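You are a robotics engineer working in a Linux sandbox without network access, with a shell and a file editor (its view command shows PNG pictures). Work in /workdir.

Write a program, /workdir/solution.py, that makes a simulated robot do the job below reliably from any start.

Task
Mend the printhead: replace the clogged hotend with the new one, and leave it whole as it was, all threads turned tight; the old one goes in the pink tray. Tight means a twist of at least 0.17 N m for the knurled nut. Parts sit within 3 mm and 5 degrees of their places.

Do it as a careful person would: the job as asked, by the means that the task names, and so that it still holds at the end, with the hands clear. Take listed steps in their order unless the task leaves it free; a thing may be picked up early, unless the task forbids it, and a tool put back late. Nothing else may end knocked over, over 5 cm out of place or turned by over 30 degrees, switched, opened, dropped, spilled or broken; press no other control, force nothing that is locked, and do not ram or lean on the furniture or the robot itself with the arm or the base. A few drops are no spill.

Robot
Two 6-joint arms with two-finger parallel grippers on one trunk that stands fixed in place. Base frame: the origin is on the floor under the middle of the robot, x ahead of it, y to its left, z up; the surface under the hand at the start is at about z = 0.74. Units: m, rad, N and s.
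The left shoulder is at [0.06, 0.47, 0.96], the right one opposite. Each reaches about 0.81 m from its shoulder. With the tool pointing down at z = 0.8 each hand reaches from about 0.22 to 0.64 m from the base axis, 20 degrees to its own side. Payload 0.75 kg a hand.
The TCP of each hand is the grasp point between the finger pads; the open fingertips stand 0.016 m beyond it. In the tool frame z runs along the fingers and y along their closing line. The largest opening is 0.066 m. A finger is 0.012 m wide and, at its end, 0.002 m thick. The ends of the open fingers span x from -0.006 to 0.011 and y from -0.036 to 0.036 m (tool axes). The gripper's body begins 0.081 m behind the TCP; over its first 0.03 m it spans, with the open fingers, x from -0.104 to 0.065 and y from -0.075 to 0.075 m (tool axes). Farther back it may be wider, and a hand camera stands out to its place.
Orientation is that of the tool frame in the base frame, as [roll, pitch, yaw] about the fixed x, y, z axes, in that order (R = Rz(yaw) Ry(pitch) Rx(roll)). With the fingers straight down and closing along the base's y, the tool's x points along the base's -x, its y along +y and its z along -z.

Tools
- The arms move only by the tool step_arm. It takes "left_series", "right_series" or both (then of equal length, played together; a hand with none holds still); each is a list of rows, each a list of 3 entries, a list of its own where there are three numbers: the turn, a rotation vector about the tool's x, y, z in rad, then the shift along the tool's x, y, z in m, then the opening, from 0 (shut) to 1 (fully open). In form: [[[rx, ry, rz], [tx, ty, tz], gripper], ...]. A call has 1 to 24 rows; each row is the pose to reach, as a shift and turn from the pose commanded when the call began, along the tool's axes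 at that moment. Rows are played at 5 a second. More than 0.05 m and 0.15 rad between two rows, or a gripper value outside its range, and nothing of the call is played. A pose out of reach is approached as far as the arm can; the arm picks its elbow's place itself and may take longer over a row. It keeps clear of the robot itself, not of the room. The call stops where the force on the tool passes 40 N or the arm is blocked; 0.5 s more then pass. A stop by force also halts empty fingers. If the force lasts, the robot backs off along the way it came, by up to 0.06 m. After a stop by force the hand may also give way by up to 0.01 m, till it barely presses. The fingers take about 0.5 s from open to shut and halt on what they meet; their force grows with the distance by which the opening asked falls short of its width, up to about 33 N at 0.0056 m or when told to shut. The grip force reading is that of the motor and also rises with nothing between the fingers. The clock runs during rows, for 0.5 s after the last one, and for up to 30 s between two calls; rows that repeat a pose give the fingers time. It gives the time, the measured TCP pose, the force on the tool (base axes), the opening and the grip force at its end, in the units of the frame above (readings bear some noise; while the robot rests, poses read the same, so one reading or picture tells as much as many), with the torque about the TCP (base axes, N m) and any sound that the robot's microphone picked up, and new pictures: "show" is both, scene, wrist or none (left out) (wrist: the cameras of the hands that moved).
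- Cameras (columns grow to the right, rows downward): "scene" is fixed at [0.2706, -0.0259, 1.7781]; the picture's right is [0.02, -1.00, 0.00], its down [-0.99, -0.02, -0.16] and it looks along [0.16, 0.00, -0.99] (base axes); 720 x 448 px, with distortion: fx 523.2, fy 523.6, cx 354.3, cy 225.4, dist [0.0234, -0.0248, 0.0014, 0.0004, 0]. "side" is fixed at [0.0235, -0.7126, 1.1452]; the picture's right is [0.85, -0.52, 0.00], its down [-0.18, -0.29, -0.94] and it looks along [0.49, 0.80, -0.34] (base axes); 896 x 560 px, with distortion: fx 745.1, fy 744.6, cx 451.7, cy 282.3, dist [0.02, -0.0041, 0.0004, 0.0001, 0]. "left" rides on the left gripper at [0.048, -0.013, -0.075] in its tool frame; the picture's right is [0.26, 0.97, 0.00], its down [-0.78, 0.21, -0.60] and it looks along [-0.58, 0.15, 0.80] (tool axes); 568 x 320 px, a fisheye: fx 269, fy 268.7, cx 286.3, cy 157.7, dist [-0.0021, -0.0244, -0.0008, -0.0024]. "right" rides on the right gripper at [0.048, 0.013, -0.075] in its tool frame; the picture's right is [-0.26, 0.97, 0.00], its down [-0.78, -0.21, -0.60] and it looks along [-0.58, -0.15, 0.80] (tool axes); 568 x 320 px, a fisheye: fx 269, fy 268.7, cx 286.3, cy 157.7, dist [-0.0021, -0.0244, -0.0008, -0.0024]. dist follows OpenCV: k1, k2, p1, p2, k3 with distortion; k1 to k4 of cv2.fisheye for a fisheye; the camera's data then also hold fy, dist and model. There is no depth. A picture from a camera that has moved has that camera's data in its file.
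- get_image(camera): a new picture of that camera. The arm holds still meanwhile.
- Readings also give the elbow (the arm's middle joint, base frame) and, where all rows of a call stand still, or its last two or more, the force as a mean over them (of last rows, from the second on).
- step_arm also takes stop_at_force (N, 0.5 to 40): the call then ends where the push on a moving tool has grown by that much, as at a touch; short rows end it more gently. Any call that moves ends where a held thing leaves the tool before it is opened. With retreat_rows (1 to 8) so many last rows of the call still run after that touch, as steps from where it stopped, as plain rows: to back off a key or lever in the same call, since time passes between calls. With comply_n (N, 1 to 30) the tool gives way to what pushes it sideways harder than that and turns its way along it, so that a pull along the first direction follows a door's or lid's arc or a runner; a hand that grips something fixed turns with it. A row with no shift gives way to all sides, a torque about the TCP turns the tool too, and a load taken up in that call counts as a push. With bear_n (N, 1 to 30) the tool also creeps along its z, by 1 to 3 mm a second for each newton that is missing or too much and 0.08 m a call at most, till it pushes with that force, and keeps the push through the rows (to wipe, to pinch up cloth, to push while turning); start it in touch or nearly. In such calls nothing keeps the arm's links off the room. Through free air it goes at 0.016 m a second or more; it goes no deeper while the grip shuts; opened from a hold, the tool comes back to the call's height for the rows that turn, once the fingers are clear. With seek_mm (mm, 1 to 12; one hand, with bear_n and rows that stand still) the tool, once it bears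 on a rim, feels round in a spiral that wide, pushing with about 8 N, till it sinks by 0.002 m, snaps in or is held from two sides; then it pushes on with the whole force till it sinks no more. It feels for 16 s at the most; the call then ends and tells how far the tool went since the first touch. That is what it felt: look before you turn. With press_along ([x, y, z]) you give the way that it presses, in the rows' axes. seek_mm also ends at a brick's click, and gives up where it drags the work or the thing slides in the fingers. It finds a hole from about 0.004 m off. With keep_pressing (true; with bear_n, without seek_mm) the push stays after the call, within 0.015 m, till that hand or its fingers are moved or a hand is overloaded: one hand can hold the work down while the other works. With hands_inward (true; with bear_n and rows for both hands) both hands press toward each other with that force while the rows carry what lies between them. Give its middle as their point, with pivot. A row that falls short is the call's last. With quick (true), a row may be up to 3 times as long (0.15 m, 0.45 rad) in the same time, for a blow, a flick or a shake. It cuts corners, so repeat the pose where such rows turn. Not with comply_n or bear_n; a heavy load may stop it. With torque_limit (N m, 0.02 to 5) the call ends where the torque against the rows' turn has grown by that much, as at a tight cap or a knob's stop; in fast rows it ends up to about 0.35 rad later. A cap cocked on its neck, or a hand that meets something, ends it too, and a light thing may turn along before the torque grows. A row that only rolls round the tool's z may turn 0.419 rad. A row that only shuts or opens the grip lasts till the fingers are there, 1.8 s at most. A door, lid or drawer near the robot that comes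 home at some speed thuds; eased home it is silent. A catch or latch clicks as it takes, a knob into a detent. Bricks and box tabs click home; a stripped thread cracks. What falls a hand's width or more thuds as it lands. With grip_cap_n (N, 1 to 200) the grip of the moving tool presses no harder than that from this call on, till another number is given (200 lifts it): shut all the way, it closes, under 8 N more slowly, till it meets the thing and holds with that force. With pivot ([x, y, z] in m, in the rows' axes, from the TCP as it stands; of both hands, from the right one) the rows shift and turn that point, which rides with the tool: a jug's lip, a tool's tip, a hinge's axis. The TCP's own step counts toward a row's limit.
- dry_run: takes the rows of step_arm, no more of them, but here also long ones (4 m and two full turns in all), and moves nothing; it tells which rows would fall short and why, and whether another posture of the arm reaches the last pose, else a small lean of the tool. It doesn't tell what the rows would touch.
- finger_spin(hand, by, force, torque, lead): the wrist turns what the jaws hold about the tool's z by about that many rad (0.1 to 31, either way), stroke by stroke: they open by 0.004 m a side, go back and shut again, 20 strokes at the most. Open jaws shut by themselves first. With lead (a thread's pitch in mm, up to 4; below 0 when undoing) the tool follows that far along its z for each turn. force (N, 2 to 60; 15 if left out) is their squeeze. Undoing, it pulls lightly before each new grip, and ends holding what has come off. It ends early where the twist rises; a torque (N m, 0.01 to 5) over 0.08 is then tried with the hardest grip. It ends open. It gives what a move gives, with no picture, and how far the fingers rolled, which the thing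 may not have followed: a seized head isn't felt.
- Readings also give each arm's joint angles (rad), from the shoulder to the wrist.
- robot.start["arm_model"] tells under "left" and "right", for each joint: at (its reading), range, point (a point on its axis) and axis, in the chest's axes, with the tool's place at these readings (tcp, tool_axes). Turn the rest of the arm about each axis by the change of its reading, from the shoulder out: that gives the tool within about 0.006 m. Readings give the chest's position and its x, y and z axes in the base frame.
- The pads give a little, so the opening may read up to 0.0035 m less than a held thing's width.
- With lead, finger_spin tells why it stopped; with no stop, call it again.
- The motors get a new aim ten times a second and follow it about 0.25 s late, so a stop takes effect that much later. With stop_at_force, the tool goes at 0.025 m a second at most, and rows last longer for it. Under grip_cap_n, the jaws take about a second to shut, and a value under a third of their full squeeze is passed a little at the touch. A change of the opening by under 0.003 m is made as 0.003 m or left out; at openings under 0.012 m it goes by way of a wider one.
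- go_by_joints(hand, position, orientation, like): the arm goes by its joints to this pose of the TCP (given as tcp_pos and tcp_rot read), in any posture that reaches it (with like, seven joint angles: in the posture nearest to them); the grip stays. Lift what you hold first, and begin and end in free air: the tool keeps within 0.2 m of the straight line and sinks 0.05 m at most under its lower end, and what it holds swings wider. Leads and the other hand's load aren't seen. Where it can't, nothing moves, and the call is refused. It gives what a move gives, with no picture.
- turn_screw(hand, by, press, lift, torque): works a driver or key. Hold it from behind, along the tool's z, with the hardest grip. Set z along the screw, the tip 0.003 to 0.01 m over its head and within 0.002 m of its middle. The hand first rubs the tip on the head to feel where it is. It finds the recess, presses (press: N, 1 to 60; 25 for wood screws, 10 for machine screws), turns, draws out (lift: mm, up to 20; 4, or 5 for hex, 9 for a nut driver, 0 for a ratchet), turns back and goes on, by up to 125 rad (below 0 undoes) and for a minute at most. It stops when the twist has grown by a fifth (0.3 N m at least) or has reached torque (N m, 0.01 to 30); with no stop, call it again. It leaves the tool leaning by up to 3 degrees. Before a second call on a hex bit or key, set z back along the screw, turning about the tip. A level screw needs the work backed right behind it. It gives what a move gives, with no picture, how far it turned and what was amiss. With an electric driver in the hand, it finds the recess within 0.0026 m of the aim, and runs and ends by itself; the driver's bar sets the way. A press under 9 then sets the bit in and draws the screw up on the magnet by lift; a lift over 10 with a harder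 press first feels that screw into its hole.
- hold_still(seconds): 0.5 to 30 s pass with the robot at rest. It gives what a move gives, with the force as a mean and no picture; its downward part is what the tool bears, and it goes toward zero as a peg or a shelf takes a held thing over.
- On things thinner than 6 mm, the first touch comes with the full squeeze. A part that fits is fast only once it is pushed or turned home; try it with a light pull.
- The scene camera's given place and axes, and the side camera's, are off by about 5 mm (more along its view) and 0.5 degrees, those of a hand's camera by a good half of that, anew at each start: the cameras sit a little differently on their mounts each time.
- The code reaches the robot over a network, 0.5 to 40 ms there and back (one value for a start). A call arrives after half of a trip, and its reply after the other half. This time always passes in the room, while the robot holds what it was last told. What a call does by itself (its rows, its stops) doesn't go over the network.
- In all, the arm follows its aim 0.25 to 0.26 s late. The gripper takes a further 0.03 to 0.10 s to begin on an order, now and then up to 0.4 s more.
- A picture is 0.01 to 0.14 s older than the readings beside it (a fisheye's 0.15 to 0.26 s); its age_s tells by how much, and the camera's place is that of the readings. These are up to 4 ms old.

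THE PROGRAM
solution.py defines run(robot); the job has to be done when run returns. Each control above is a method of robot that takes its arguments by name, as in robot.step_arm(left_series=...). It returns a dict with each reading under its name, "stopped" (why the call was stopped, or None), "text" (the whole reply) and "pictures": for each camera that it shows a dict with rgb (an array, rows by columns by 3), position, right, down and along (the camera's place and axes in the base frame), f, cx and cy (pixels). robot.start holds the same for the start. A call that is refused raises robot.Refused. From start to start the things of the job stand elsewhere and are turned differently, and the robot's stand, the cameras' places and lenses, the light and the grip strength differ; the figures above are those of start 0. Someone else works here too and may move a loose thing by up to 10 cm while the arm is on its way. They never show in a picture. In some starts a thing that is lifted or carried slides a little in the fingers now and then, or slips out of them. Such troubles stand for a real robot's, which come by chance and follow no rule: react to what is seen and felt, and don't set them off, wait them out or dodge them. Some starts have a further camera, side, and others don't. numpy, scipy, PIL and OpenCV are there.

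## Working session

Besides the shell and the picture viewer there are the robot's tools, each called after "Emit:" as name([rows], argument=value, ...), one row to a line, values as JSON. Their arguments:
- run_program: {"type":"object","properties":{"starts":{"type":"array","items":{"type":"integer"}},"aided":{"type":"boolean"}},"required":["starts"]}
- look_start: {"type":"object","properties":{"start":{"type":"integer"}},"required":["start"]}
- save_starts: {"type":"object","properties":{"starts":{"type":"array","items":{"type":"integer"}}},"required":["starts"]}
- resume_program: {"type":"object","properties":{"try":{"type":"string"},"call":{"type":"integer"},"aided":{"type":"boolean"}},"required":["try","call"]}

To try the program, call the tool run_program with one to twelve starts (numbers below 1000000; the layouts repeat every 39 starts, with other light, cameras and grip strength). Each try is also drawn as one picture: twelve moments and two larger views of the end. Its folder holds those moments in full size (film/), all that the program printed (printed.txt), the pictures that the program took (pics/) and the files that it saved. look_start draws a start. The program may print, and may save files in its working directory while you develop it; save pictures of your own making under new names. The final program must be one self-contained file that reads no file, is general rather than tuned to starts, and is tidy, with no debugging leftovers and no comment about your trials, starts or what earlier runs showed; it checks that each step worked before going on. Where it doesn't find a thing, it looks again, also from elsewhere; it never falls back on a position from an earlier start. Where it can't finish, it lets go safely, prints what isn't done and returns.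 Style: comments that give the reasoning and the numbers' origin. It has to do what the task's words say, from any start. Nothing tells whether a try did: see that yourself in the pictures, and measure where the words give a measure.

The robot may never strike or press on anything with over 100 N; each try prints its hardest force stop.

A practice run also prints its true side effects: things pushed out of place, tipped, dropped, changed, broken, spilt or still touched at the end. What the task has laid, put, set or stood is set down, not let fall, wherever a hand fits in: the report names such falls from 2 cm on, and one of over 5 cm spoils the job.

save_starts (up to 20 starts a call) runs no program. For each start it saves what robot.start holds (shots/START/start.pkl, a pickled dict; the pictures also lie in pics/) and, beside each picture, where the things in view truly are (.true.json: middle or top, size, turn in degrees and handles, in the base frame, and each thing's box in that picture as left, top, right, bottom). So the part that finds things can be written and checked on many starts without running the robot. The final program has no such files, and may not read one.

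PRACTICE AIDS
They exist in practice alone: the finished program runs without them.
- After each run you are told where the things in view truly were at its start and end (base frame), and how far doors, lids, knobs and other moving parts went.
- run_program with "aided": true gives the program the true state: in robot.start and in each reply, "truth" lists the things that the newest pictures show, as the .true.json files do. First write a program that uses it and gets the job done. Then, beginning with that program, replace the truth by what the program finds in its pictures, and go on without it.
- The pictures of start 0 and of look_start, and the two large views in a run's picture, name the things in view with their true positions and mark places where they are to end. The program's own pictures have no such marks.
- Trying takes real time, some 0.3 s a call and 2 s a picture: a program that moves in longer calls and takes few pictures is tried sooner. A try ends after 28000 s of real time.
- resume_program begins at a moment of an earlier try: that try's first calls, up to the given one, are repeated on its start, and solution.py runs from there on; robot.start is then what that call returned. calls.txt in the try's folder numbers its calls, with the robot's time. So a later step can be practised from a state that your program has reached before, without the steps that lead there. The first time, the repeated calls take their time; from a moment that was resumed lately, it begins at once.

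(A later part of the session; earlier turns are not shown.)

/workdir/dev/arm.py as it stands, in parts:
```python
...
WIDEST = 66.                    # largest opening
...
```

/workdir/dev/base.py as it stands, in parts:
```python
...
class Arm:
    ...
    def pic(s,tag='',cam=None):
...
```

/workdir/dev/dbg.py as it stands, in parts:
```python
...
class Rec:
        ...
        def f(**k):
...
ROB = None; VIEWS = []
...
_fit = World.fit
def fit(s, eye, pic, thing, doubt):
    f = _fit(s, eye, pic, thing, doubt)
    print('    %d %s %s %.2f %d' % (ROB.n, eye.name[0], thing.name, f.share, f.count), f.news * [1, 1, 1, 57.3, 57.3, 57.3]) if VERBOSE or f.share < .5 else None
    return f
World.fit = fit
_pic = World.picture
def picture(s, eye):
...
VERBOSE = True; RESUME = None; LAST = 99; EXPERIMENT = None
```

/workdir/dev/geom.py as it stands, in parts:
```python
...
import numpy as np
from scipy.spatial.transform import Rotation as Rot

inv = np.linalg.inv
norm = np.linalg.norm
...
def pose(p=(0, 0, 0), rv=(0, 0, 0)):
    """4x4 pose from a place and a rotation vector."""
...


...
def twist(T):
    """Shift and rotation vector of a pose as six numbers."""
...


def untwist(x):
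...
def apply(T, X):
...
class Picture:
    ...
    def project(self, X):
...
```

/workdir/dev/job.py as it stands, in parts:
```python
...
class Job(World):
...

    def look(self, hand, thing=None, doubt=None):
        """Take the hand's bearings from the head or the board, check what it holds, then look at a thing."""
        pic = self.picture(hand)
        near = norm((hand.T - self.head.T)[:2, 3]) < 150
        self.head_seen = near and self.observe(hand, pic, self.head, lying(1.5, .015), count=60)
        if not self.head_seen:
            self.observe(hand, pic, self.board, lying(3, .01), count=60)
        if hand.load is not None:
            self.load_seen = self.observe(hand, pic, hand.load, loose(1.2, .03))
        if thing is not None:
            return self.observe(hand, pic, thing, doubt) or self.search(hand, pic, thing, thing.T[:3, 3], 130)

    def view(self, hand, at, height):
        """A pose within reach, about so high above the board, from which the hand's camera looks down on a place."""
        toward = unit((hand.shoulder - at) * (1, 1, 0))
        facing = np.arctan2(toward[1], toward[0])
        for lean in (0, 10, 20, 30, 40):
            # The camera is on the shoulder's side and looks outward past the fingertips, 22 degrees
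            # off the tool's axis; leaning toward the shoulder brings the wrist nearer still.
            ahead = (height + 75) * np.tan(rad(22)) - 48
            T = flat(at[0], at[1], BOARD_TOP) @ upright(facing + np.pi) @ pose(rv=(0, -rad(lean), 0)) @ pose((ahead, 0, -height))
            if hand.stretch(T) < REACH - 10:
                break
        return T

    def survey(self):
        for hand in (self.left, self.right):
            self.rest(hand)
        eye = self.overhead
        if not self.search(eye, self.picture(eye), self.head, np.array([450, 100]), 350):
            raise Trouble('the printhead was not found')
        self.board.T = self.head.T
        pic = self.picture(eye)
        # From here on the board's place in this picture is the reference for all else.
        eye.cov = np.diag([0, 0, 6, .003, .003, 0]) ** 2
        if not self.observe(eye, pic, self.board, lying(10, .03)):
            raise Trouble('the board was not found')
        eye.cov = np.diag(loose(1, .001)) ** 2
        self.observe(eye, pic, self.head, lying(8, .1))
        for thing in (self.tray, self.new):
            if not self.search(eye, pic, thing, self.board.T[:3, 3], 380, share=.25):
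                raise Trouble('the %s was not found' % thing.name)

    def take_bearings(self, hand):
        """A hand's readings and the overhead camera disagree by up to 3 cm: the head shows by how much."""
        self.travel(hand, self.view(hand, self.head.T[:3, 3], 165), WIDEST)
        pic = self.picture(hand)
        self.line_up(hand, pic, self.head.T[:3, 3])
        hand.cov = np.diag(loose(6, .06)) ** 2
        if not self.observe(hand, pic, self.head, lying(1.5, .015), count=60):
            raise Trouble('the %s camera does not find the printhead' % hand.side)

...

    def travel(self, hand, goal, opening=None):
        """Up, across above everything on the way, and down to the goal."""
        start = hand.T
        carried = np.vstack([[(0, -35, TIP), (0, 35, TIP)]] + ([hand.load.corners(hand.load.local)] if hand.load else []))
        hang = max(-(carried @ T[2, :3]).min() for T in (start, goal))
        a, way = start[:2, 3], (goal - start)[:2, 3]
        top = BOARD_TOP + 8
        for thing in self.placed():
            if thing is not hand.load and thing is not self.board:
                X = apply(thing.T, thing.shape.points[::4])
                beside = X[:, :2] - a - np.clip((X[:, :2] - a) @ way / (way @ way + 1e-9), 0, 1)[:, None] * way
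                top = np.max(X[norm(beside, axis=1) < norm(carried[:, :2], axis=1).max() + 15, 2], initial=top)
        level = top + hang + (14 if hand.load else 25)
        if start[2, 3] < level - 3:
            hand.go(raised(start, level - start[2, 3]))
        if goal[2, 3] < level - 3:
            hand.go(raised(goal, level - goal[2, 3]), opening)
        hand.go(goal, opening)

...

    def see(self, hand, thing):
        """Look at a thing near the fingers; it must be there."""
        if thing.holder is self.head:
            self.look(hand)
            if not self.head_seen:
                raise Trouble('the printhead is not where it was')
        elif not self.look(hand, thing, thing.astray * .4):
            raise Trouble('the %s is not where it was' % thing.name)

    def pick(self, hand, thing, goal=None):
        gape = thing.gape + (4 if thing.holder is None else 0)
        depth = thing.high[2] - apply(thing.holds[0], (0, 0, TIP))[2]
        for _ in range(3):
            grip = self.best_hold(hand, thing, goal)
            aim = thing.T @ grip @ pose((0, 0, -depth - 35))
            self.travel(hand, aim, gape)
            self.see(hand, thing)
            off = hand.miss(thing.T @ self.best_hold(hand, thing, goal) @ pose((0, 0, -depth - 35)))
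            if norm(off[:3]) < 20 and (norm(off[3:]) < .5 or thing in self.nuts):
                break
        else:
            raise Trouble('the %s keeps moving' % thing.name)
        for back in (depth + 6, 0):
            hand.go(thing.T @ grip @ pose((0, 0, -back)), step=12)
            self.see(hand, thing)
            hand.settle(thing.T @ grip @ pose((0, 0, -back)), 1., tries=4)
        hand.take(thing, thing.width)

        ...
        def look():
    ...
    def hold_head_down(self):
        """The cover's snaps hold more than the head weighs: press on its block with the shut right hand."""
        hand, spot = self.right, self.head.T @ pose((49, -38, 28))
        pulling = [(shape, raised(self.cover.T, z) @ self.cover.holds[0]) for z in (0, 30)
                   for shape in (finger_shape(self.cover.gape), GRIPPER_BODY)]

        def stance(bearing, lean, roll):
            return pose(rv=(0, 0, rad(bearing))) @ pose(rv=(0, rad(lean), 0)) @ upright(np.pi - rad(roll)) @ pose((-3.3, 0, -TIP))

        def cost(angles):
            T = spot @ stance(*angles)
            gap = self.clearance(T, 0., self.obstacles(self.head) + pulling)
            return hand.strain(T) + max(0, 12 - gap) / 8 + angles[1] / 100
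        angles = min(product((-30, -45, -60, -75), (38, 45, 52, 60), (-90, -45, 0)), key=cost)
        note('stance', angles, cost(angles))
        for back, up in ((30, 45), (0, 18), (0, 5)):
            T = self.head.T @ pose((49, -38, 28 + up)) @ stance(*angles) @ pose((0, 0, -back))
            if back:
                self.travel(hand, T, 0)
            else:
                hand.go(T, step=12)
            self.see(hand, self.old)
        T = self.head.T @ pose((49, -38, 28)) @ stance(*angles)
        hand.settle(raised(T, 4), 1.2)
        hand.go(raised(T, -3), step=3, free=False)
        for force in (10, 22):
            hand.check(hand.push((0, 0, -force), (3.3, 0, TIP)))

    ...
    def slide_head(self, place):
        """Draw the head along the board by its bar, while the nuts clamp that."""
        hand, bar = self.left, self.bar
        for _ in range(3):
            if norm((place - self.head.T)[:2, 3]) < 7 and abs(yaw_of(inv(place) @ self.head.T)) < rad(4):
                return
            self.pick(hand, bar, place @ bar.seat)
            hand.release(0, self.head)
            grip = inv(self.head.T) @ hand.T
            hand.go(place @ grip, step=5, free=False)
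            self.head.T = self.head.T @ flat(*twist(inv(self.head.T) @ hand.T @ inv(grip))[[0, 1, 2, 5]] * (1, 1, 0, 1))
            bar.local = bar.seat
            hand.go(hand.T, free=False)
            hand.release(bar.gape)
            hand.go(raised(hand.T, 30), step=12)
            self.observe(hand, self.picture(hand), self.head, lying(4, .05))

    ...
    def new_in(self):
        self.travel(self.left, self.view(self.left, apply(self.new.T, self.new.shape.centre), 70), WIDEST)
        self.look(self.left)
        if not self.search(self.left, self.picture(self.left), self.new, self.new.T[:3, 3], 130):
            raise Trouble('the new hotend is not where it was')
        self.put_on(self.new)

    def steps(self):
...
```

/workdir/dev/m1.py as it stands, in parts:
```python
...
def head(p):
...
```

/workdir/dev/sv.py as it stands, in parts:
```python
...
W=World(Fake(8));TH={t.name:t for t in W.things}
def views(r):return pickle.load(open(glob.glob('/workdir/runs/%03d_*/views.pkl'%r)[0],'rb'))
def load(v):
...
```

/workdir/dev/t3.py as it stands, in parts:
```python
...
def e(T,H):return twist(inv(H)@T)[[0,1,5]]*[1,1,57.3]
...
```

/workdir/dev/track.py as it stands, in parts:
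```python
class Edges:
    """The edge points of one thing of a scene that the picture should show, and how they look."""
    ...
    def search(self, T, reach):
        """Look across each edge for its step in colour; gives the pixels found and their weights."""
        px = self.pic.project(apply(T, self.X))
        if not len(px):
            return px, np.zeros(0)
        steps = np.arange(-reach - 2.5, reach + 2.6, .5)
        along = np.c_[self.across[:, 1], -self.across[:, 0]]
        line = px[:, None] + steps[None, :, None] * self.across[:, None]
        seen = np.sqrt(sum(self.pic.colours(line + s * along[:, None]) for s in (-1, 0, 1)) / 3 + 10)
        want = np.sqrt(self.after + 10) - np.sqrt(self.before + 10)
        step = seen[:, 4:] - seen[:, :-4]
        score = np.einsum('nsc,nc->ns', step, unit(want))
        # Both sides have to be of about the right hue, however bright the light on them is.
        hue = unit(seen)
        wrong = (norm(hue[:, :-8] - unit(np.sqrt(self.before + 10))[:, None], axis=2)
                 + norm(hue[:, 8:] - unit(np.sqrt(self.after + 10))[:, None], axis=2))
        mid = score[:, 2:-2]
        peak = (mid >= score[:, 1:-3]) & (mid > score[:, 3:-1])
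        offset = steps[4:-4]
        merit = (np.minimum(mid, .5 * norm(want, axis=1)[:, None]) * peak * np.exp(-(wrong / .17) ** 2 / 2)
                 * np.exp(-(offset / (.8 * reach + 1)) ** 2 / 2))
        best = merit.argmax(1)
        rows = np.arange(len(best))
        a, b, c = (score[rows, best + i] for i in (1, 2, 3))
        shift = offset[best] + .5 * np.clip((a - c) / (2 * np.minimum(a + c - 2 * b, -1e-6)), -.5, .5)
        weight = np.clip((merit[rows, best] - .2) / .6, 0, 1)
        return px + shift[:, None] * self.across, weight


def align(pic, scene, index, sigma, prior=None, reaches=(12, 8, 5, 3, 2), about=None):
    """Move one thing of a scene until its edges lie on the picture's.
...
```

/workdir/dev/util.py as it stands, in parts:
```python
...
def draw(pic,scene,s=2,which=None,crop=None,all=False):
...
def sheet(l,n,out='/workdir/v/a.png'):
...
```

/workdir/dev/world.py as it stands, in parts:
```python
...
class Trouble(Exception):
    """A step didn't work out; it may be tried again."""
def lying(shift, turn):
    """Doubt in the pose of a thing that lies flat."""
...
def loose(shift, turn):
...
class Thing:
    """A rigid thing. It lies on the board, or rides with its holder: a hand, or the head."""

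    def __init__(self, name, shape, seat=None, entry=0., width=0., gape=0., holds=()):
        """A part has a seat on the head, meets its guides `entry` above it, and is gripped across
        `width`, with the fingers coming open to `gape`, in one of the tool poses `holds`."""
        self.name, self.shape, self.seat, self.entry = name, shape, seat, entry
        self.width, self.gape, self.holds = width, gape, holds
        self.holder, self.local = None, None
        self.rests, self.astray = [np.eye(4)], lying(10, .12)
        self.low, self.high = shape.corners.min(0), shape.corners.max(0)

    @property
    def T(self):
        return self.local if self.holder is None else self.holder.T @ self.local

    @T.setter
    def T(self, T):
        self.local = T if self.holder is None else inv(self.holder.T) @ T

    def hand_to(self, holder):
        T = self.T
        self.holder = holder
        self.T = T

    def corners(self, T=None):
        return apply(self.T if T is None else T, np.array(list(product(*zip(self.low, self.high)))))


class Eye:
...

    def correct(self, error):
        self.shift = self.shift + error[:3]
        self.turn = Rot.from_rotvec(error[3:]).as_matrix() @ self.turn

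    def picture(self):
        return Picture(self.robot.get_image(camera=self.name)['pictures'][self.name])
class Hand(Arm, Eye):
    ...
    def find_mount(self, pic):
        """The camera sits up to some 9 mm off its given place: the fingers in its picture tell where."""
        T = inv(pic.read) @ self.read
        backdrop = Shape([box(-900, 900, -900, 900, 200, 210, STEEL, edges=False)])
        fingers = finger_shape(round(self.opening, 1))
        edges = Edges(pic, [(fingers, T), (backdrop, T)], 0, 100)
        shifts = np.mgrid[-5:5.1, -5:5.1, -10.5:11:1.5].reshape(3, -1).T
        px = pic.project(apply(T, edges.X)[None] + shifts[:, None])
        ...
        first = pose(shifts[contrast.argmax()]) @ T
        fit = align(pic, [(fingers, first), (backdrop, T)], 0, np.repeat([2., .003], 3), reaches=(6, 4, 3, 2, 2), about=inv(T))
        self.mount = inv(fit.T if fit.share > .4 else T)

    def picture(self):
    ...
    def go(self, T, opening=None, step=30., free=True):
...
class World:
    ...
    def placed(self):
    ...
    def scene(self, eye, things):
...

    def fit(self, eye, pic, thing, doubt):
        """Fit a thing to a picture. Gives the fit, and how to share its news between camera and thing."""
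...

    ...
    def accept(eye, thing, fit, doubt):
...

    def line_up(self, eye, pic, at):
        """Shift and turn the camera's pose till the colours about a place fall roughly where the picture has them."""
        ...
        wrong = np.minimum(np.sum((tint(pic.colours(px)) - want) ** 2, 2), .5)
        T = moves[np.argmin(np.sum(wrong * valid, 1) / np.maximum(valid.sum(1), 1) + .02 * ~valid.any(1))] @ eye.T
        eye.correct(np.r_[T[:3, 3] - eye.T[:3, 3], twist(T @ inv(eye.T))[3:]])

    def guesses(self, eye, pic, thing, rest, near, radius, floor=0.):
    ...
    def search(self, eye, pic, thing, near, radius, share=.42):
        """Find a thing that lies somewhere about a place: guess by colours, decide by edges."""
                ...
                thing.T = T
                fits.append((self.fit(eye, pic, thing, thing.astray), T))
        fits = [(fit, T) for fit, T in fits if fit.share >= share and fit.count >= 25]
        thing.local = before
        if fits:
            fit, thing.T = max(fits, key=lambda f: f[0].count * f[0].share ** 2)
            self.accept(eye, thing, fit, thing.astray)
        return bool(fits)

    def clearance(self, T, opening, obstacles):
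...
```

View /workdir/v/a.png

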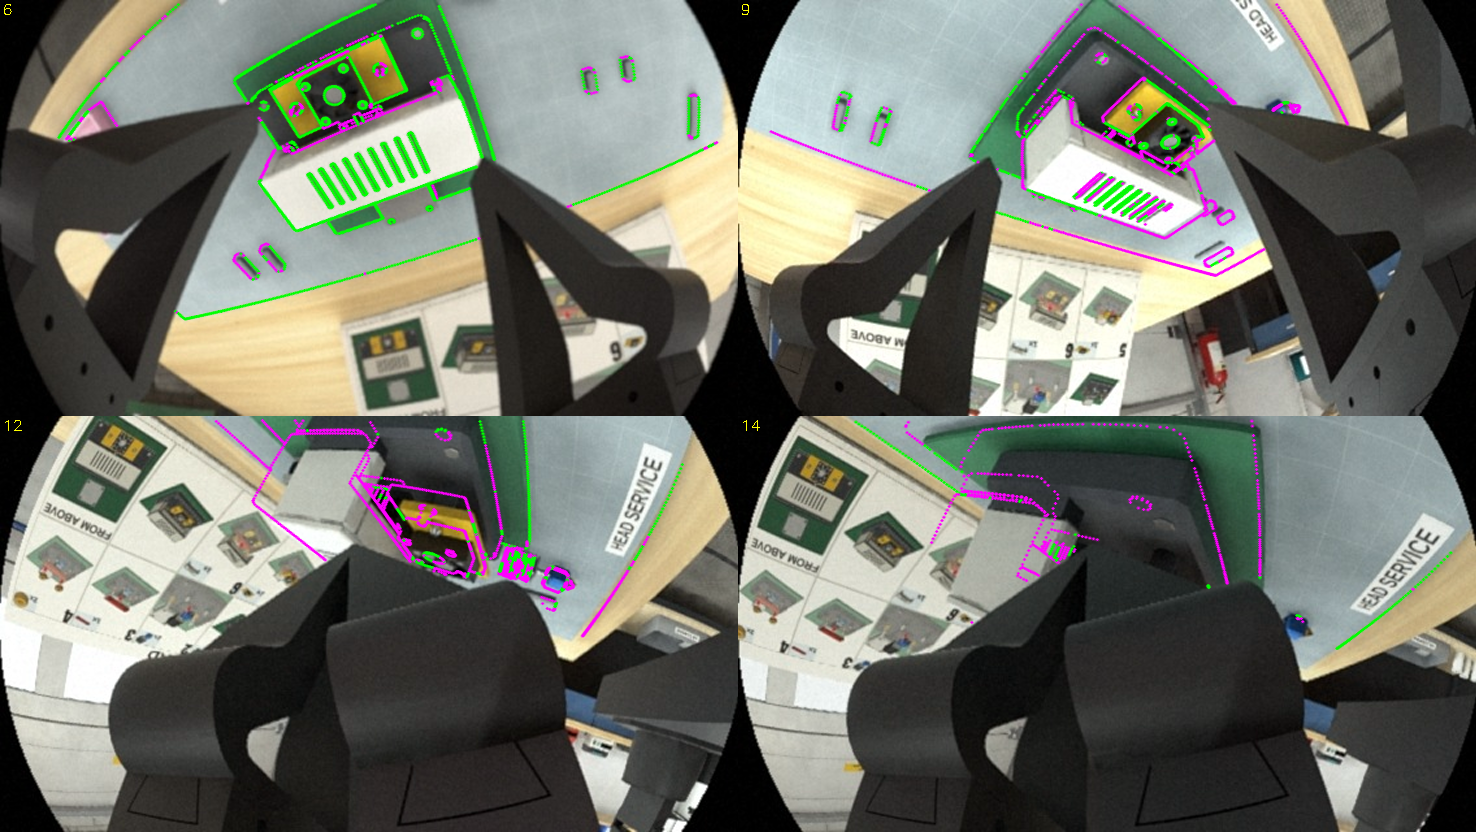

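```bash
cd /workdir/dev; mkdir -p old; mv an?.py arm0.py base.py e?.py e10.py f?.py kin.py m1.py mk model0.py plot.py rec.py show.py xp.py t1.py t4.py PA.pkl PH.pkl old/; cp track.py world.py job.py old/
python3 - <<'E'
s=open('track.py').read()
a=s.index("        merit = (np.minimum(mid")
s=s[:a]+'''        merit = np.minimum(mid, .5 * norm(want, axis=1)[:, None]) * peak * np.exp(-(wrong / .17) ** 2 / 2)
        best = (merit * np.exp(-(offset / (.8 * reach + 1)) ** 2 / 2)).argmax(1)
        rows = np.arange(len(best))
        a, b, c = (score[rows, best + i] for i in (1, 2, 3))
        shift = offset[best] + .5 * np.clip((a - c) / (2 * np.minimum(a + c - 2 * b, -1e-6)), -.5, .5)
        weight = np.clip((merit[rows, best] - .2) / .6, 0, 1)
        # Among fins or slots, the next one looks the same: such an edge says little till the reach is short.
        rival = (merit * (np.abs(offset - shift[:, None]) > 2)).max(1) > .7 * merit[rows, best]
        return px + shift[:, None] * self.across, weight * np.where(rival, .25, 1)


class Fit:
    """Moves the things of a scene until the edges of the tracked ones lie on the picture's.

    A motion is (the indices that it moves, its frame in the camera's axes, its covariance); they are
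    applied in their order. Holds each motion's size (`steps`), the covariance left of the last one, and
    for each tracked thing how many of its edge points were found, and which share of them that is.
    """

    def __init__(self, pic, scene, tracked, motions, reaches):
        cov = block_diag(*[m[2] for m in motions])
        x, now, drift = np.zeros(len(cov)), scene, np.inf
        for reach in reaches:
            if drift > 1.5:
                edges, drawn = [Edges(pic, now, i) for i in tracked], now
                owner = np.repeat(tracked, [len(e.X) for e in edges])
                across = np.vstack([e.across for e in edges])

            def points(placed):
                return np.vstack([apply(placed[i][1], e.X) for i, e in zip(tracked, edges)])
            found, weight = map(np.concatenate, zip(*[e.search(now[i][1], reach) for i, e in zip(tracked, edges)]))
            for scale in (reach * .6, reach * .35, max(reach * .2, .6)):
                X = points(now)
                px = pic.project(X)
                slope = np.stack([np.sum((pic.project(X + .05 * e) - px) * across, 1) for e in np.eye(3)], 1) / .05
                J = np.hstack([np.hstack([slope @ F[:3, :3], np.cross(X - F[:3, 3], slope) @ F[:3, :3]])
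                               * np.isin(owner, members)[:, None] for members, F, _ in motions])
                miss = np.sum((found - px) * across, 1)
                # Neighbouring points share their errors, so each counts as if it were off by 1.5 px.
                w = weight / (1 + (miss / scale) ** 2) ** 2 / max(1.5, scale) ** 2
                blend = inv(np.eye(len(x)) + cov @ J.T @ (J * w[:, None]))
                x = x + blend @ (cov @ J.T @ (w * miss) - x)
                now = list(scene)
                for (members, F, _), step in zip(motions, x.reshape(-1, 6)):
                    for i in members:
                        now[i] = (now[i][0], F @ untwist(step) @ inv(F) @ now[i][1])
            drift = np.percentile(np.r_[0, norm(pic.project(points(now)) - pic.project(points(drawn)), axis=1)], 90)
        good = (weight > .2) & (np.abs(miss) < 1.2)
        self.steps, self.cov = x.reshape(-1, 6), (blend @ cov)[-6:, -6:]
        self.count = np.array([np.sum(good & (owner == i)) for i in tracked])
        self.share = self.count / np.maximum([len(e.X) for e in edges], 1)
'''
open('track.py','w').write(s)
g=open('geom.py').read()
g=g.replace("from scipy.spatial","from scipy.linalg import block_diag\nfrom scipy.spatial")
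open('geom.py','w').write(g)
E
cat t2.py t3.py; cat ../runs/019*/calls.txt | cut -c1-200 | head -20
```

```text
import sys,pickle,json,glob,time
for f in ('geom','track','arm','models','world'):
    if f=='arm':TIP=16.
    exec(open('/workdir/dev/%s.py'%f).read())
exec('def loadlog'+open('/workdir/dev/util.py').read().split('def loadlog')[1].split('from scipy.optimize')[0])
np.set_printoptions(precision=2,suppress=True,linewidth=200)
class Fake:
    def __init__(s,n):s.start=pickle.load(open('/workdir/shots/%d/start.pkl'%n,'rb'));s.true=json.load(open('/workdir/shots/%d/pics/000_scene.true.json'%n))['things']
    def get_image(s,camera):return s.start
exec(open('/workdir/dev/t2.py').read())
def e(T,H):return twist(inv(H)@T)[[0,1,5]]*[1,1,57.3]
np.set_printoptions(precision=0)
for s in range(int(sys.argv[1]),39,2):
    r=Fake(s);W=World(r);H=truehead(s);t1=time.time();eye=W.overhead
    pic=W.picture(eye);ok=W.search(eye,pic,W.head,np.array([450,100]),350)
    print(s,ok,e(W.head.T,H),end=' ')
    W.board.T=W.head.T;pic=W.picture(eye);eye.cov[:]=np.diag([0,0,6,.003,.003,0])**2
    print(W.observe(eye,pic,W.board,lying(10,.03)),e(W.board.T,H),end=' ');eye.cov=np.diag([1,1,1,.001,.001,.001])**2
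    print(W.observe(eye,pic,W.head,lying(8,.1)),e(W.head.T,W.board.T),end=' ')
    for th,nm,off in ((W.new,'new hotend',18),(W.tray,'scrap tray',0)):
        ok=W.search(eye,pic,th,W.board.T[:3,3],380)
        t=[t for t in r.true if t['name']==nm]
        T=W.board.T@inv(H)@flat(*(np.array(t[0]['centre'])*1e3),rad(t[0]['yaw']))@flat(0,off)
        if ok:
            f=W.fit(eye,pic,th,lying(1,.01));print('|',nm[:3],e(th.T,T),'%.2f'%f.share,f.count,end=' ')
        else:print('|',nm[:3],'--',end=' ')
    print('%.1f'%(time.time()-t1))
1 2.5 s step_arm
2 6.4 s step_arm
3 6.4 s get_image
4 8.1 s get_image
5 16.0 s step_arm
6 16.0 s get_image
7 18.7 s step_arm
8 23.3 s step_arm
9 23.3 s get_image
10 27.1 s step_arm
11 28.0 s step_arm
12 28.0 s get_image
13 29.9 s step_arm
14 29.9 s get_image
```

```bash
cd /workdir/dev; python3 - <<'E'
s=open('track.py').read()
s=s.replace('''    def __init__(self, pic, scene, tracked, motions, reaches):
        cov = block_diag(*[m[2] for m in motions])
        x, now, drift = np.zeros(len(cov)), scene, np.inf
        for reach in reaches:
''','''    def __init__(self, pic, scene, tracked, motions):
        """`tracked` maps scene indices to the pixels by which each may be off at first."""
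        cov = block_diag(*[m[2] for m in motions])
        x, now, drift = np.zeros(len(cov)), scene, np.inf
        for longest in [r for r in (18, 12, 8) if r < max(tracked.values())] + [5, 3, 2, 2]:
''')
s=s.replace('''                owner = np.repeat(tracked, [len(e.X) for e in edges])''','''                sizes = [len(e.X) for e in edges]
                owner = np.repeat(list(tracked), sizes)''')
s=s.replace('''            found, weight = map(np.concatenate, zip(*[e.search(now[i][1], reach) for i, e in zip(tracked, edges)]))
            for scale in (reach * .6, reach * .35, max(reach * .2, .6)):
''','''            reach = np.minimum(longest, np.maximum(np.round(list(tracked.values())), 5))
            found, weight = map(np.concatenate, zip(*[e.search(now[i][1], r) for i, e, r in zip(tracked, edges, reach)]))
            for scale in np.maximum(np.outer((.6, .35, .2), np.repeat(reach, sizes)), .6):
''')
s=s.replace("max(1.5, scale) ** 2","np.maximum(1.5, scale) ** 2")
s=s.replace("np.maximum([len(e.X) for e in edges], 1)","np.maximum(sizes, 1)")
open('track.py','w').write(s)

w=open('world.py').read()
a=w.index("    def fit(self, eye, pic, thing, doubt):");b=w.index("    def line_up(")
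w=w[:a]+'''    def fit(self, eye, pic, doubts, camera=True):
        """Fit things, each within its doubt, to a picture, and the camera's pose with them."""
        things, view = self.placed(), inv(eye.camera)
        cov = eye.cov * camera
        tracked, motions = {}, []
        for thing, doubt in doubts.items():
            F = view @ thing.middle()
            spread = np.hypot(doubt[0], doubt[5] * thing.shape.radius / 2) ** 2
            if thing.holder is not eye:
                spread += cov[0, 0] + cov[3, 3] * norm((eye.T - thing.middle())[:3, 3]) ** 2
            tracked[things.index(thing)] = 4 * np.sqrt(spread) * pic.f[0] / norm(F[:3, 3])
            motions.append(([i for i, t in enumerate(things) if thing in (t, t.holder)], F, np.diag(doubt ** 2)))
        motions.append(([i for i, t in enumerate(things) if t.holder is not eye], view @ pose(eye.T[:3, 3]), cov))
        return Fit(pic, self.scene(eye, things), tracked, motions)

    def observe(self, eye, pic, doubts, share=.4, camera=True):
        """Update the things of which enough edges are there, and the camera; gives those things."""
        fit = self.fit(eye, pic, doubts, camera)
        seen = [t for t, s, n in zip(doubts, fit.share, fit.count) if s >= share and n >= 25]
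        for thing, step in zip(doubts, fit.steps):
            if thing in seen:
                thing.T = thing.middle() @ untwist(step) @ inv(thing.middle()) @ thing.T
        if camera and any(t.holder is not eye for t in seen):
            about = pose(eye.T[:3, 3])
            eye.T, eye.cov = about @ inv(untwist(fit.steps[-1])) @ inv(about) @ eye.T, fit.cov
        return seen

'''+w[b:]
w=w.replace('''    def correct(self, error):
        self.shift = self.shift + error[:3]
        self.turn = Rot.from_rotvec(error[3:]).as_matrix() @ self.turn

''','')
w=w.replace('''    @property
    def camera(self):''','''    @T.setter
    def T(self, T):
        self.shift, self.turn = T[:3, 3] - self.read[:3, 3], T[:3, :3] @ self.read[:3, :3].T

    @property
    def camera(self):''')
w=w.replace('''        T = moves[np.argmin(np.sum(wrong * valid, 1) / np.maximum(valid.sum(1), 1) + .02 * ~valid.any(1))] @ eye.T
        eye.correct(np.r_[T[:3, 3] - eye.T[:3, 3], twist(T @ inv(eye.T))[3:]])
''','''        eye.T = moves[np.argmin(np.sum(wrong * valid, 1) / np.maximum(valid.sum(1), 1) + ~valid.any(1))] @ eye.T
''')
w=w.replace('''    def corners(self, T=None):''','''    def middle(self):
        return pose(apply(self.T, self.shape.centre))

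    def corners(self, T=None):''')
w=w.replace('''        fit = align(pic, [(fingers, first), (backdrop, T)], 0, np.repeat([2., .003], 3), reaches=(6, 4, 3, 2, 2), about=inv(T))
        self.mount = inv(fit.T if fit.share > .4 else T)
''','''        fit = Fit(pic, [(fingers, first), (backdrop, T)], {0: 5}, [([0], np.eye(4), np.diag(loose(2, .003)) ** 2)])
        self.mount = inv(untwist(fit.steps[0]) @ first if fit.share[0] > .4 else T)
''')
w=w.replace('''                fits.append((self.fit(eye, pic, thing, thing.astray), T))
        fits = [(fit, T) for fit, T in fits if fit.share >= share and fit.count >= 25]
        thing.local = before
        if fits:
            fit, thing.T = max(fits, key=lambda f: f[0].count * f[0].share ** 2)
            self.accept(eye, thing, fit, thing.astray)
        return bool(fits)
''','''                fits.append((self.fit(eye, pic, {thing: thing.astray}, False), T))
        fits = [(fit, T) for fit, T in fits if fit.share[0] >= share and fit.count[0] >= 25]
        thing.local = before
        if fits:
            fit, thing.T = max(fits, key=lambda f: f[0].count[0] * f[0].share[0] ** 2)
            thing.T = thing.middle() @ untwist(fit.steps[0]) @ inv(thing.middle()) @ thing.T
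        return bool(fits)
''')
open('world.py','w').write(w)
E
cat > t5.py <<'E'
import sys;sys.argv[0]='x'
exec(open('/workdir/dev/sv.py').read())
def restore(v,before=True):
    eye={'left':W.left,'right':W.right,'scene':W.overhead}[v['eye']]
    for t in W.things:t.holder=None;t.local=None
    src=v['before' if before else 'things']
    for n,T in src.items():TH[n].local=T
    for p in W.parts:
        if norm((inv(W.head.T)@p.T-p.seat)[:3,3])<8:p.hand_to(W.head)
    for h,(o,T) in zip((W.left,W.right),v['hands']):h.opening=o;h.read=T.copy();h.T=T
    eye.mount=v['mount'];eye.read=v['cam0' if before else 'camera']@inv(eye.mount);eye.T=eye.read
    pic=load(v)[0];return eye,pic
V=views(19);ims=[]
for n in (6,9):
    v=[v for v in V if v['n']==n][0];eye,pic=restore(v)
    t=time.time();W.line_up(eye,pic,W.head.T[:3,3]);print(time.time()-t,eye.shift)
    eye.cov=np.diag(loose(6,.06))**2
    d={W.cover:lying(.7,.01),W.duct:lying(.7,.01),W.head:lying(3,.02),W.board:lying(0,0)}
    t=time.time();f=W.fit(eye,pic,d);print(time.time()-t,f.share,f.count,f.steps*[1,1,1,57,57,57])
    W.observe(eye,pic,d);sc=W.scene(eye,W.placed());ims.append(draw(pic,sc,1.3,range(len(sc)-2)))
sheet(ims,2)
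E
cd ..; python3 dev/t5.py
```

```text
0.5041754245758057 [-9.1  -9.32  0.  ]
0.32701563835144043 [0.88 0.9  0.79 0.8 ] [817 557 679 369] [[-0.    0.12  0.   -0.   -0.    0.  ]
 [-0.19  0.15  0.    0.   -0.    0.03]
 [ 0.31  0.5   0.    0.    0.   -0.05]
 [-0.   -0.    0.    0.   -0.    0.  ]
 [-1.4  -2.92 -0.14  1.89 -0.11 -0.84]]
0.36194658279418945 [-17.14  10.     0.  ]
0.2926008701324463 [0.85 0.92 0.79 0.83] [532 432 438 389] [[ 0.66 -0.62  0.    0.    0.   -0.14]
 [ 0.15 -0.55  0.   -0.    0.   -0.02]
 [ 0.3   0.17  0.   -0.   -0.    0.06]
 [-0.   -0.    0.   -0.    0.   -0.  ]
 [-5.83 14.98 -6.65 -4.22 -3.21 -2.51]]
```

View /workdir/v/a.png

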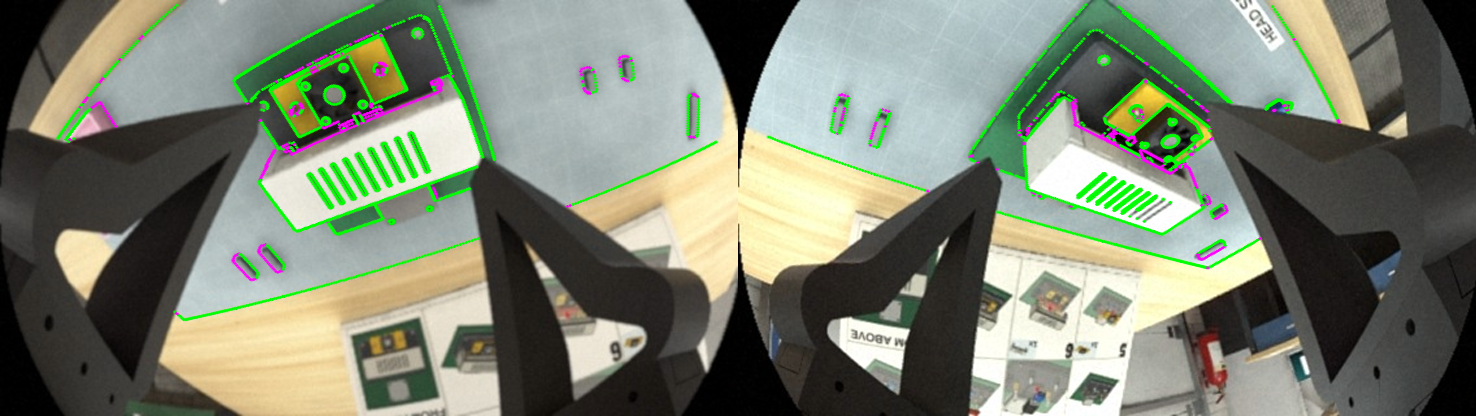

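```bash
cd /workdir; cat >> dev/t5.py <<'E'
ims=[]
for n,c in ((6,(170,30,390,190)),(9,(180,50,400,210))):
    v=[v for v in V if v['n']==n][0];eye,pic=restore(v);W.line_up(eye,pic,W.head.T[:3,3]);eye.cov=np.diag(loose(6,.06))**2
    W.observe(eye,pic,d);sc=W.scene(eye,W.placed());ims.append(draw(pic,sc,3.4,[W.placed().index(W.cover)],c))
sheet(ims,2)
E
python3 dev/t5.py >/dev/null
```

```text
(no output)
```

View /workdir/v/a.png

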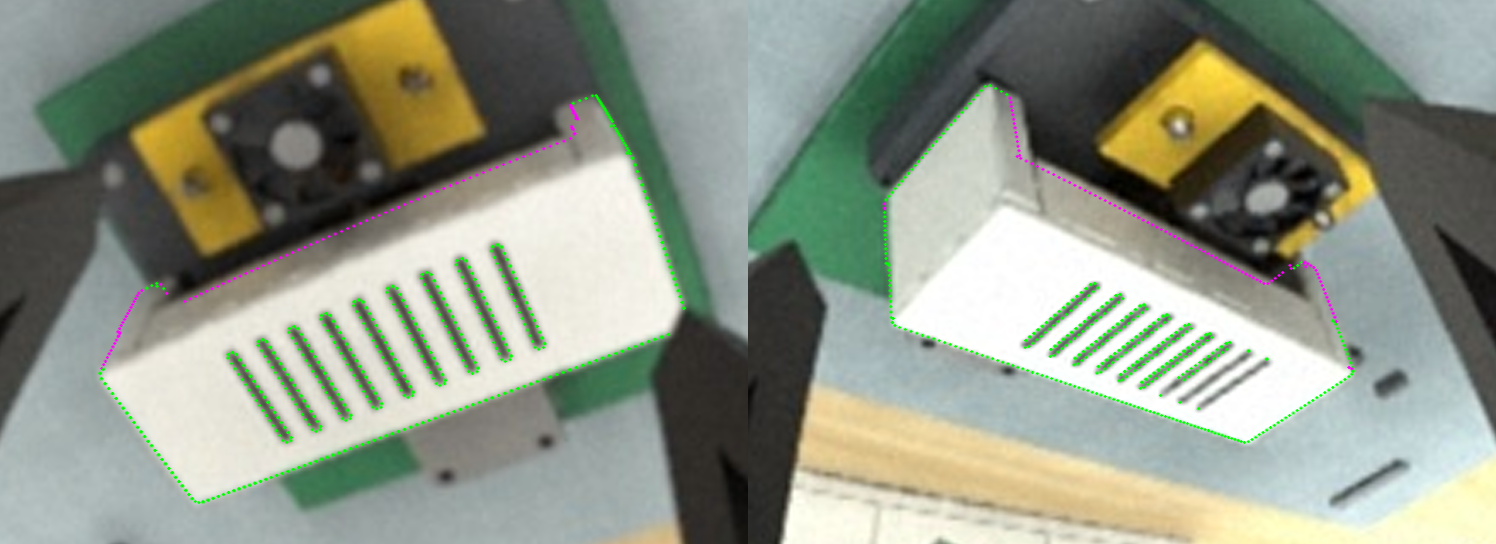

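```bash
cd /workdir/dev; python3 - <<'E'
s=open('job.py').read()
a=s.index("    def look(self, hand, thing=None");b=s.index("    def view(")
s=s[:a]+'''    def look(self, hand, doubts=(), pic=None):
        """Take the hand's bearings, check what it holds, and look at the things named; gives what was seen."""
        riders = {t: t.local for t in self.things if t.holder is self.head and t not in doubts}
        usual = {t: lying(.7, .01) for t in riders}
        if hand.load is not None:
            usual[hand.load] = loose(1.2, .03)
        usual.update(doubts)
        usual[self.head] = usual.pop(self.head, lying(1.5, .015))
        usual[self.board] = lying(0, 0)
        self.pic = pic or self.picture(hand)
        seen = self.observe(hand, self.pic, usual)
        # Seated parts help to place the head, but their play is not worth keeping.
        for thing, local in riders.items():
            thing.local = local
        return seen

'''+s[b:]
s=s.replace("self.observe(eye, pic, self.board, lying(10, .03))","self.observe(eye, pic, {self.board: lying(10, .03)})")
s=s.replace("self.observe(eye, pic, self.head, lying(8, .1))","self.observe(eye, pic, {self.head: lying(8, .1)})")
s=s.replace('''        hand.cov = np.diag(loose(6, .06)) ** 2
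        if not self.observe(hand, pic, self.head, lying(1.5, .015), count=60):''','''        hand.cov = np.diag(loose(8, .06)) ** 2
        if self.head not in self.look(hand, {self.head: lying(3, .02)}, pic):''')
a=s.index("    def see(self");b=s.index("    def pick(")
s=s[:a]+'''    def see(self, hand, thing):
        """Look at a thing near the fingers; it must be there."""
        if thing.holder is self.head:
            if self.head not in self.look(hand, {thing: lying(.7, .01)}):
                raise Trouble('the printhead is not where it was')
        elif thing not in self.look(hand, {thing: thing.astray * .4}) and not self.search(hand, self.pic, thing, thing.T[:3, 3], 130):
            raise Trouble('the %s is not where it was' % thing.name)

'''+s[b:]
s=s.replace('''            self.look(hand)
            if not (self.head_seen and self.load_seen):''','''            if not {self.head, thing} <= set(self.look(hand)):''')
s=s.replace('''        pic = self.picture(hand)
        seen = self.observe(hand, pic, self.head, lying(1.5, .015), count=60) and self.observe(hand, pic, thing, loose(1.5, .04))
''','''        seen = {self.head, thing} <= set(self.look(hand, {thing: loose(1.5, .04)}))
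''')
s=s.replace("self.observe(hand, self.picture(hand), self.head, lying(4, .05))","self.look(hand, {self.head: lying(4, .05)})")
s=s.replace('''        pic = self.picture(hand)
        self.observe(hand, pic, self.head, lying(1.5, .015), count=60)
        if not self.observe(hand, pic, nut, np.array([.6, .6, .6, 0, 0, 0])):''','''        if nut not in self.look(hand, {nut: np.array([.6, .6, .6, 0, 0, 0])}):''')
s=s.replace('''        self.look(self.left)
        if not self.search(self.left, self.picture(self.left), self.new''','''        self.look(self.left)
        if not self.search(self.left, self.pic, self.new''')
s=s.replace('''        for back, up in ((30, 45), (0, 18), (0, 5)):
            T = self.head.T @ pose((49, -38, 28 + up)) @ stance(*angles) @ pose((0, 0, -back))
            if back:
                self.travel(hand, T, 0)
            else:
                hand.go(T, step=12)
            self.see(hand, self.old)
''','''        # Shut fingers hide half of the picture, so the looks from a distance are taken with open ones.
        for back, up, opening in ((60, 40, WIDEST), (25, 22, 40), (0, 12, 0)):
            self.travel(hand, self.head.T @ pose((49, -38, 28 + up)) @ stance(*angles) @ pose((0, 0, -back)), opening, back < 60)
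            self.see(hand, self.old)
''')
s=s.replace('''    def travel(self, hand, goal, opening=None):
        """Up, across above everything on the way, and down to the goal."""
''','''    def travel(self, hand, goal, opening=None, straight=False):
        """Up, across above everything on the way, and down to the goal."""
        if straight:
            return hand.go(goal, opening, 12)
''')
open('job.py','w').write(s)
d=open('dbg.py').read()
a=d.index("def fit(s, eye");b=d.index("World.fit = fit")
d=d[:a]+'''def fit(s, eye, pic, doubts, camera=True):
    f = _fit(s, eye, pic, doubts, camera); k = [1, 1, 1, 57.3, 57.3, 57.3]
    if VERBOSE or any(sh < .45 and n > 20 for sh, n in zip(f.share, f.count)):
        print('    %d %s' % (ROB.n, eye.name[0]), *['%s %.2f/%d%s' % (SHORT[t.name], sh, n, ' %s' % (x * k) if norm(x * k) > 1.5 else '') for t, sh, n, x in zip(doubts, f.share, f.count, f.steps) if n or doubts[t][0] != .7], '| cam %.1f %.1f' % (norm(f.steps[-1][:3]), 57.3 * norm(f.steps[-1][3:])))
    return f
SHORT = {'board': 'brd', 'tray': 'tray', 'printhead': 'head', 'new hotend': 'new', 'clogged hotend': 'old', 'cover': 'cov', 'fan duct': 'duct', 'clamp bar': 'bar', 'left nut': 'nL', 'right nut': 'nR'}
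'''+d[b:]
open('dbg.py','w').write(d)
E
./build "LAST=3"
```

```text
(no output)
```

Emit:
run_program(starts=[8], aided=true)

```text
start 8: the program ran to its end; ended at 29 s after 13 calls; force stops 0; side effects: none; picture: runs/020_start8/film.png
truly, at the start (base frame, m): printhead middle [0.423, 0.156, 0.781], turned -89.0 degrees; new hotend middle [0.329, 0.262, 0.757], turned -101.0 degrees; fan duct middle [0.375, 0.155, 0.801], turned -89.0 degrees; head cover middle [0.418, 0.156, 0.802], turned -89.0 degrees; clogged hotend middle [0.4, 0.156, 0.785], turned -89.0 degrees; pink tray top [0.343, -0.116, 0.753], turned -89.0 degrees; scrap tray middle [0.343, -0.116, 0.759], turned -89.0 degrees; print head kit board middle [0.418, 0.156, 0.748], turned -89.0 degrees; print head leaflet middle [0.731, 0.223, 0.873], turned -86.0 degrees
truly, at the end (base frame, m): printhead middle [0.423, 0.156, 0.781], turned -89.0 degrees; new hotend middle [0.329, 0.262, 0.757], turned -101.0 degrees; clamp bar middle [0.418, 0.156, 0.798], turned -89.0 degrees; fan duct middle [0.375, 0.155, 0.801], turned -89.0 degrees; head cover middle [0.418, 0.156, 0.802], turned -89.0 degrees; clogged hotend middle [0.4, 0.156, 0.785], turned -89.0 degrees; pink tray top [0.343, -0.116, 0.753], turned -89.0 degrees; print head kit board middle [0.418, 0.156, 0.748], turned -89.0 degrees; scrap tray middle [0.343, -0.116, 0.759], turned -89.0 degrees; print head leaflet middle [0.731, 0.223, 0.873], turned -86.0 degrees
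== 0 call 0 t 0 cpu 0: find the things
    3 s head 0.85/416 [-1.3  0.8  0.   0.   0.   0.7] | cam 0.0 0.0
    4 s brd 0.94/1154 [-4.3  0.2 -0.  -0.   0.  -0.1] | cam 1.1 0.1
    4 s head 0.88/926 [-3.2  1.5  0.   0.   0.  -0.1] | cam 0.2 0.0
    4 s tray 0.97/398 [-1.7  2.   0.   0.   0.   0.5] | cam 0.0 0.0
    4 s tray 0.97/398 [-1.7  2.   0.   0.   0.   0.5] | cam 0.0 0.0
    4 s tray 0.61/241 [-3.9  4.6  0.  -0.   0.   0.6] | cam 0.0 0.0
    4 s new 0.62/341 [ 0.8 -1.4  0.1  2.7 -1.   1.3] | cam 0.0 0.0
    4 s new 0.63/321 [ 0.6 -0.5  0.3  4.6 -4.5  6.5] | cam 0.0 0.0
    4 s new 0.59/310 [ 0.7 -2.4  0.1  3.7  1.4 -4.4] | cam 0.0 0.0
   truth new hotend [-107.6  -87.1    8. ] -12/0; fan duct [  0.2 -43.   52. ] 0/0; head cover [-0.1  0.  53. ] 0/0; clogged hotend [ -0.4 -18.   36. ] 0/0; print head kit board [-0.1  0.  -1. ] 0/0; scrap tray [270.6 -79.7  10. ] 0/0
== 1 call 4 t 6 cpu 7: take the cover off
    6 l cov 0.88/819 duct 0.89/551 old 0.42/10 head 0.81/692 [-0.4  1.6  0.  -0.  -0.  -0.1] brd 0.81/373 | cam 4.9 2.2
    9 r cov 0.85/541 duct 0.92/427 old 0.55/32 head 0.82/433 [-0.6 -1.8  0.  -0.   0.   0.4] brd 0.83/389 | cam 12.7 5.6
  9 stance (-45, 52, -45) 0.52
    11 r cov 0.29/75 duct 0.19/82 old 0.04/3 head 0.52/147 [-4.5 -1.2  0.  -0.   0.   1.1] brd 0.63/119 | cam 1.8 2.4
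    13 r cov 0.36/89 duct 0.22/70 bar 0.37/37 old 0.14/17 head 0.33/104 [-1.9 -1.6  0.   0.  -0.  -0.4] brd 0.74/49 | cam 3.8 0.6
Traceback (most recent call last):
  File "solution.py", line 1503, in run
    (job.attempt(step) if hasattr(job, 'attempt') else step()); compare(job)
                                                       ~~~~^^
  File "solution.py", line 1233, in cover_off
    self.hold_head_down()
    ~~~~~~~~~~~~~~~~~~~^^
  File "solution.py", line 1215, in hold_head_down
    self.see(hand, self.old)
    ~~~~~~~~^^^^^^^^^^^^^^^^
  File "solution.py", line 1061, in see
    raise Trouble('the printhead is not where it was')
<run_path>.Trouble: the printhead is not where it was
```

```bash
cd /workdir; python3 - <<'E'
s=open('dev/t5.py').read()
open('dev/lib.py','w').write(s[:s.index('V=views(19)')])
E
cat > dev/t5.py <<'E'
exec(open('/workdir/dev/lib.py').read())
V=views(20);ims=[]
d={W.cover:lying(.7,.01),W.duct:lying(.7,.01),W.head:lying(1.5,.015),W.board:lying(0,0)}
k=[1,1,1,57,57,57]
for n in (11,13):
    v=[v for v in V if v['n']==n][0];eye,pic=restore(v);T0=eye.T
    sc=W.scene(eye,W.placed());ims.append(draw(pic,sc,1.3,range(len(sc)-2)))
    eye.cov=np.diag(loose(8,.06))**2
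    f=W.fit(eye,pic,d);print(f.share,f.count,f.steps[-1]*k)
    W.line_up(eye,pic,W.head.T[:3,3])
    f=W.fit(eye,pic,d);print(f.share,f.count,f.steps[-1]*k)
    W.observe(eye,pic,d);print((eye.T-T0)[:3,3],twist(eye.T@inv(T0))[3:]*57);sc=W.scene(eye,W.placed());ims.append(draw(pic,sc,1.3,range(len(sc)-2)))
sheet(ims,2)
E
python3 dev/t5.py
```

```text
[0.53 0.8  0.78 0.82] [141 340 223 144] [-6.67  6.41  4.25  0.98 -1.16  1.44]
[0.55 0.8  0.8  0.84] [147 340 234 148] [-15.28   0.85   4.03   0.91  -1.19  -4.5 ]
[ 6.31 -6.89 -4.35] [-0.97  1.14 -1.47]
[0.37 0.4  0.28 0.4 ] [ 92 120  99  27] [-3.33  4.08  5.14  0.88  0.76  1.15]
[0.36 0.81 0.73 0.91] [ 59 207 256  58] [-7.86  8.79  6.3  -0.52  0.83 -6.23]
[  5.87 -12.96  -6.26] [ 0.56 -0.81  0.26]
```

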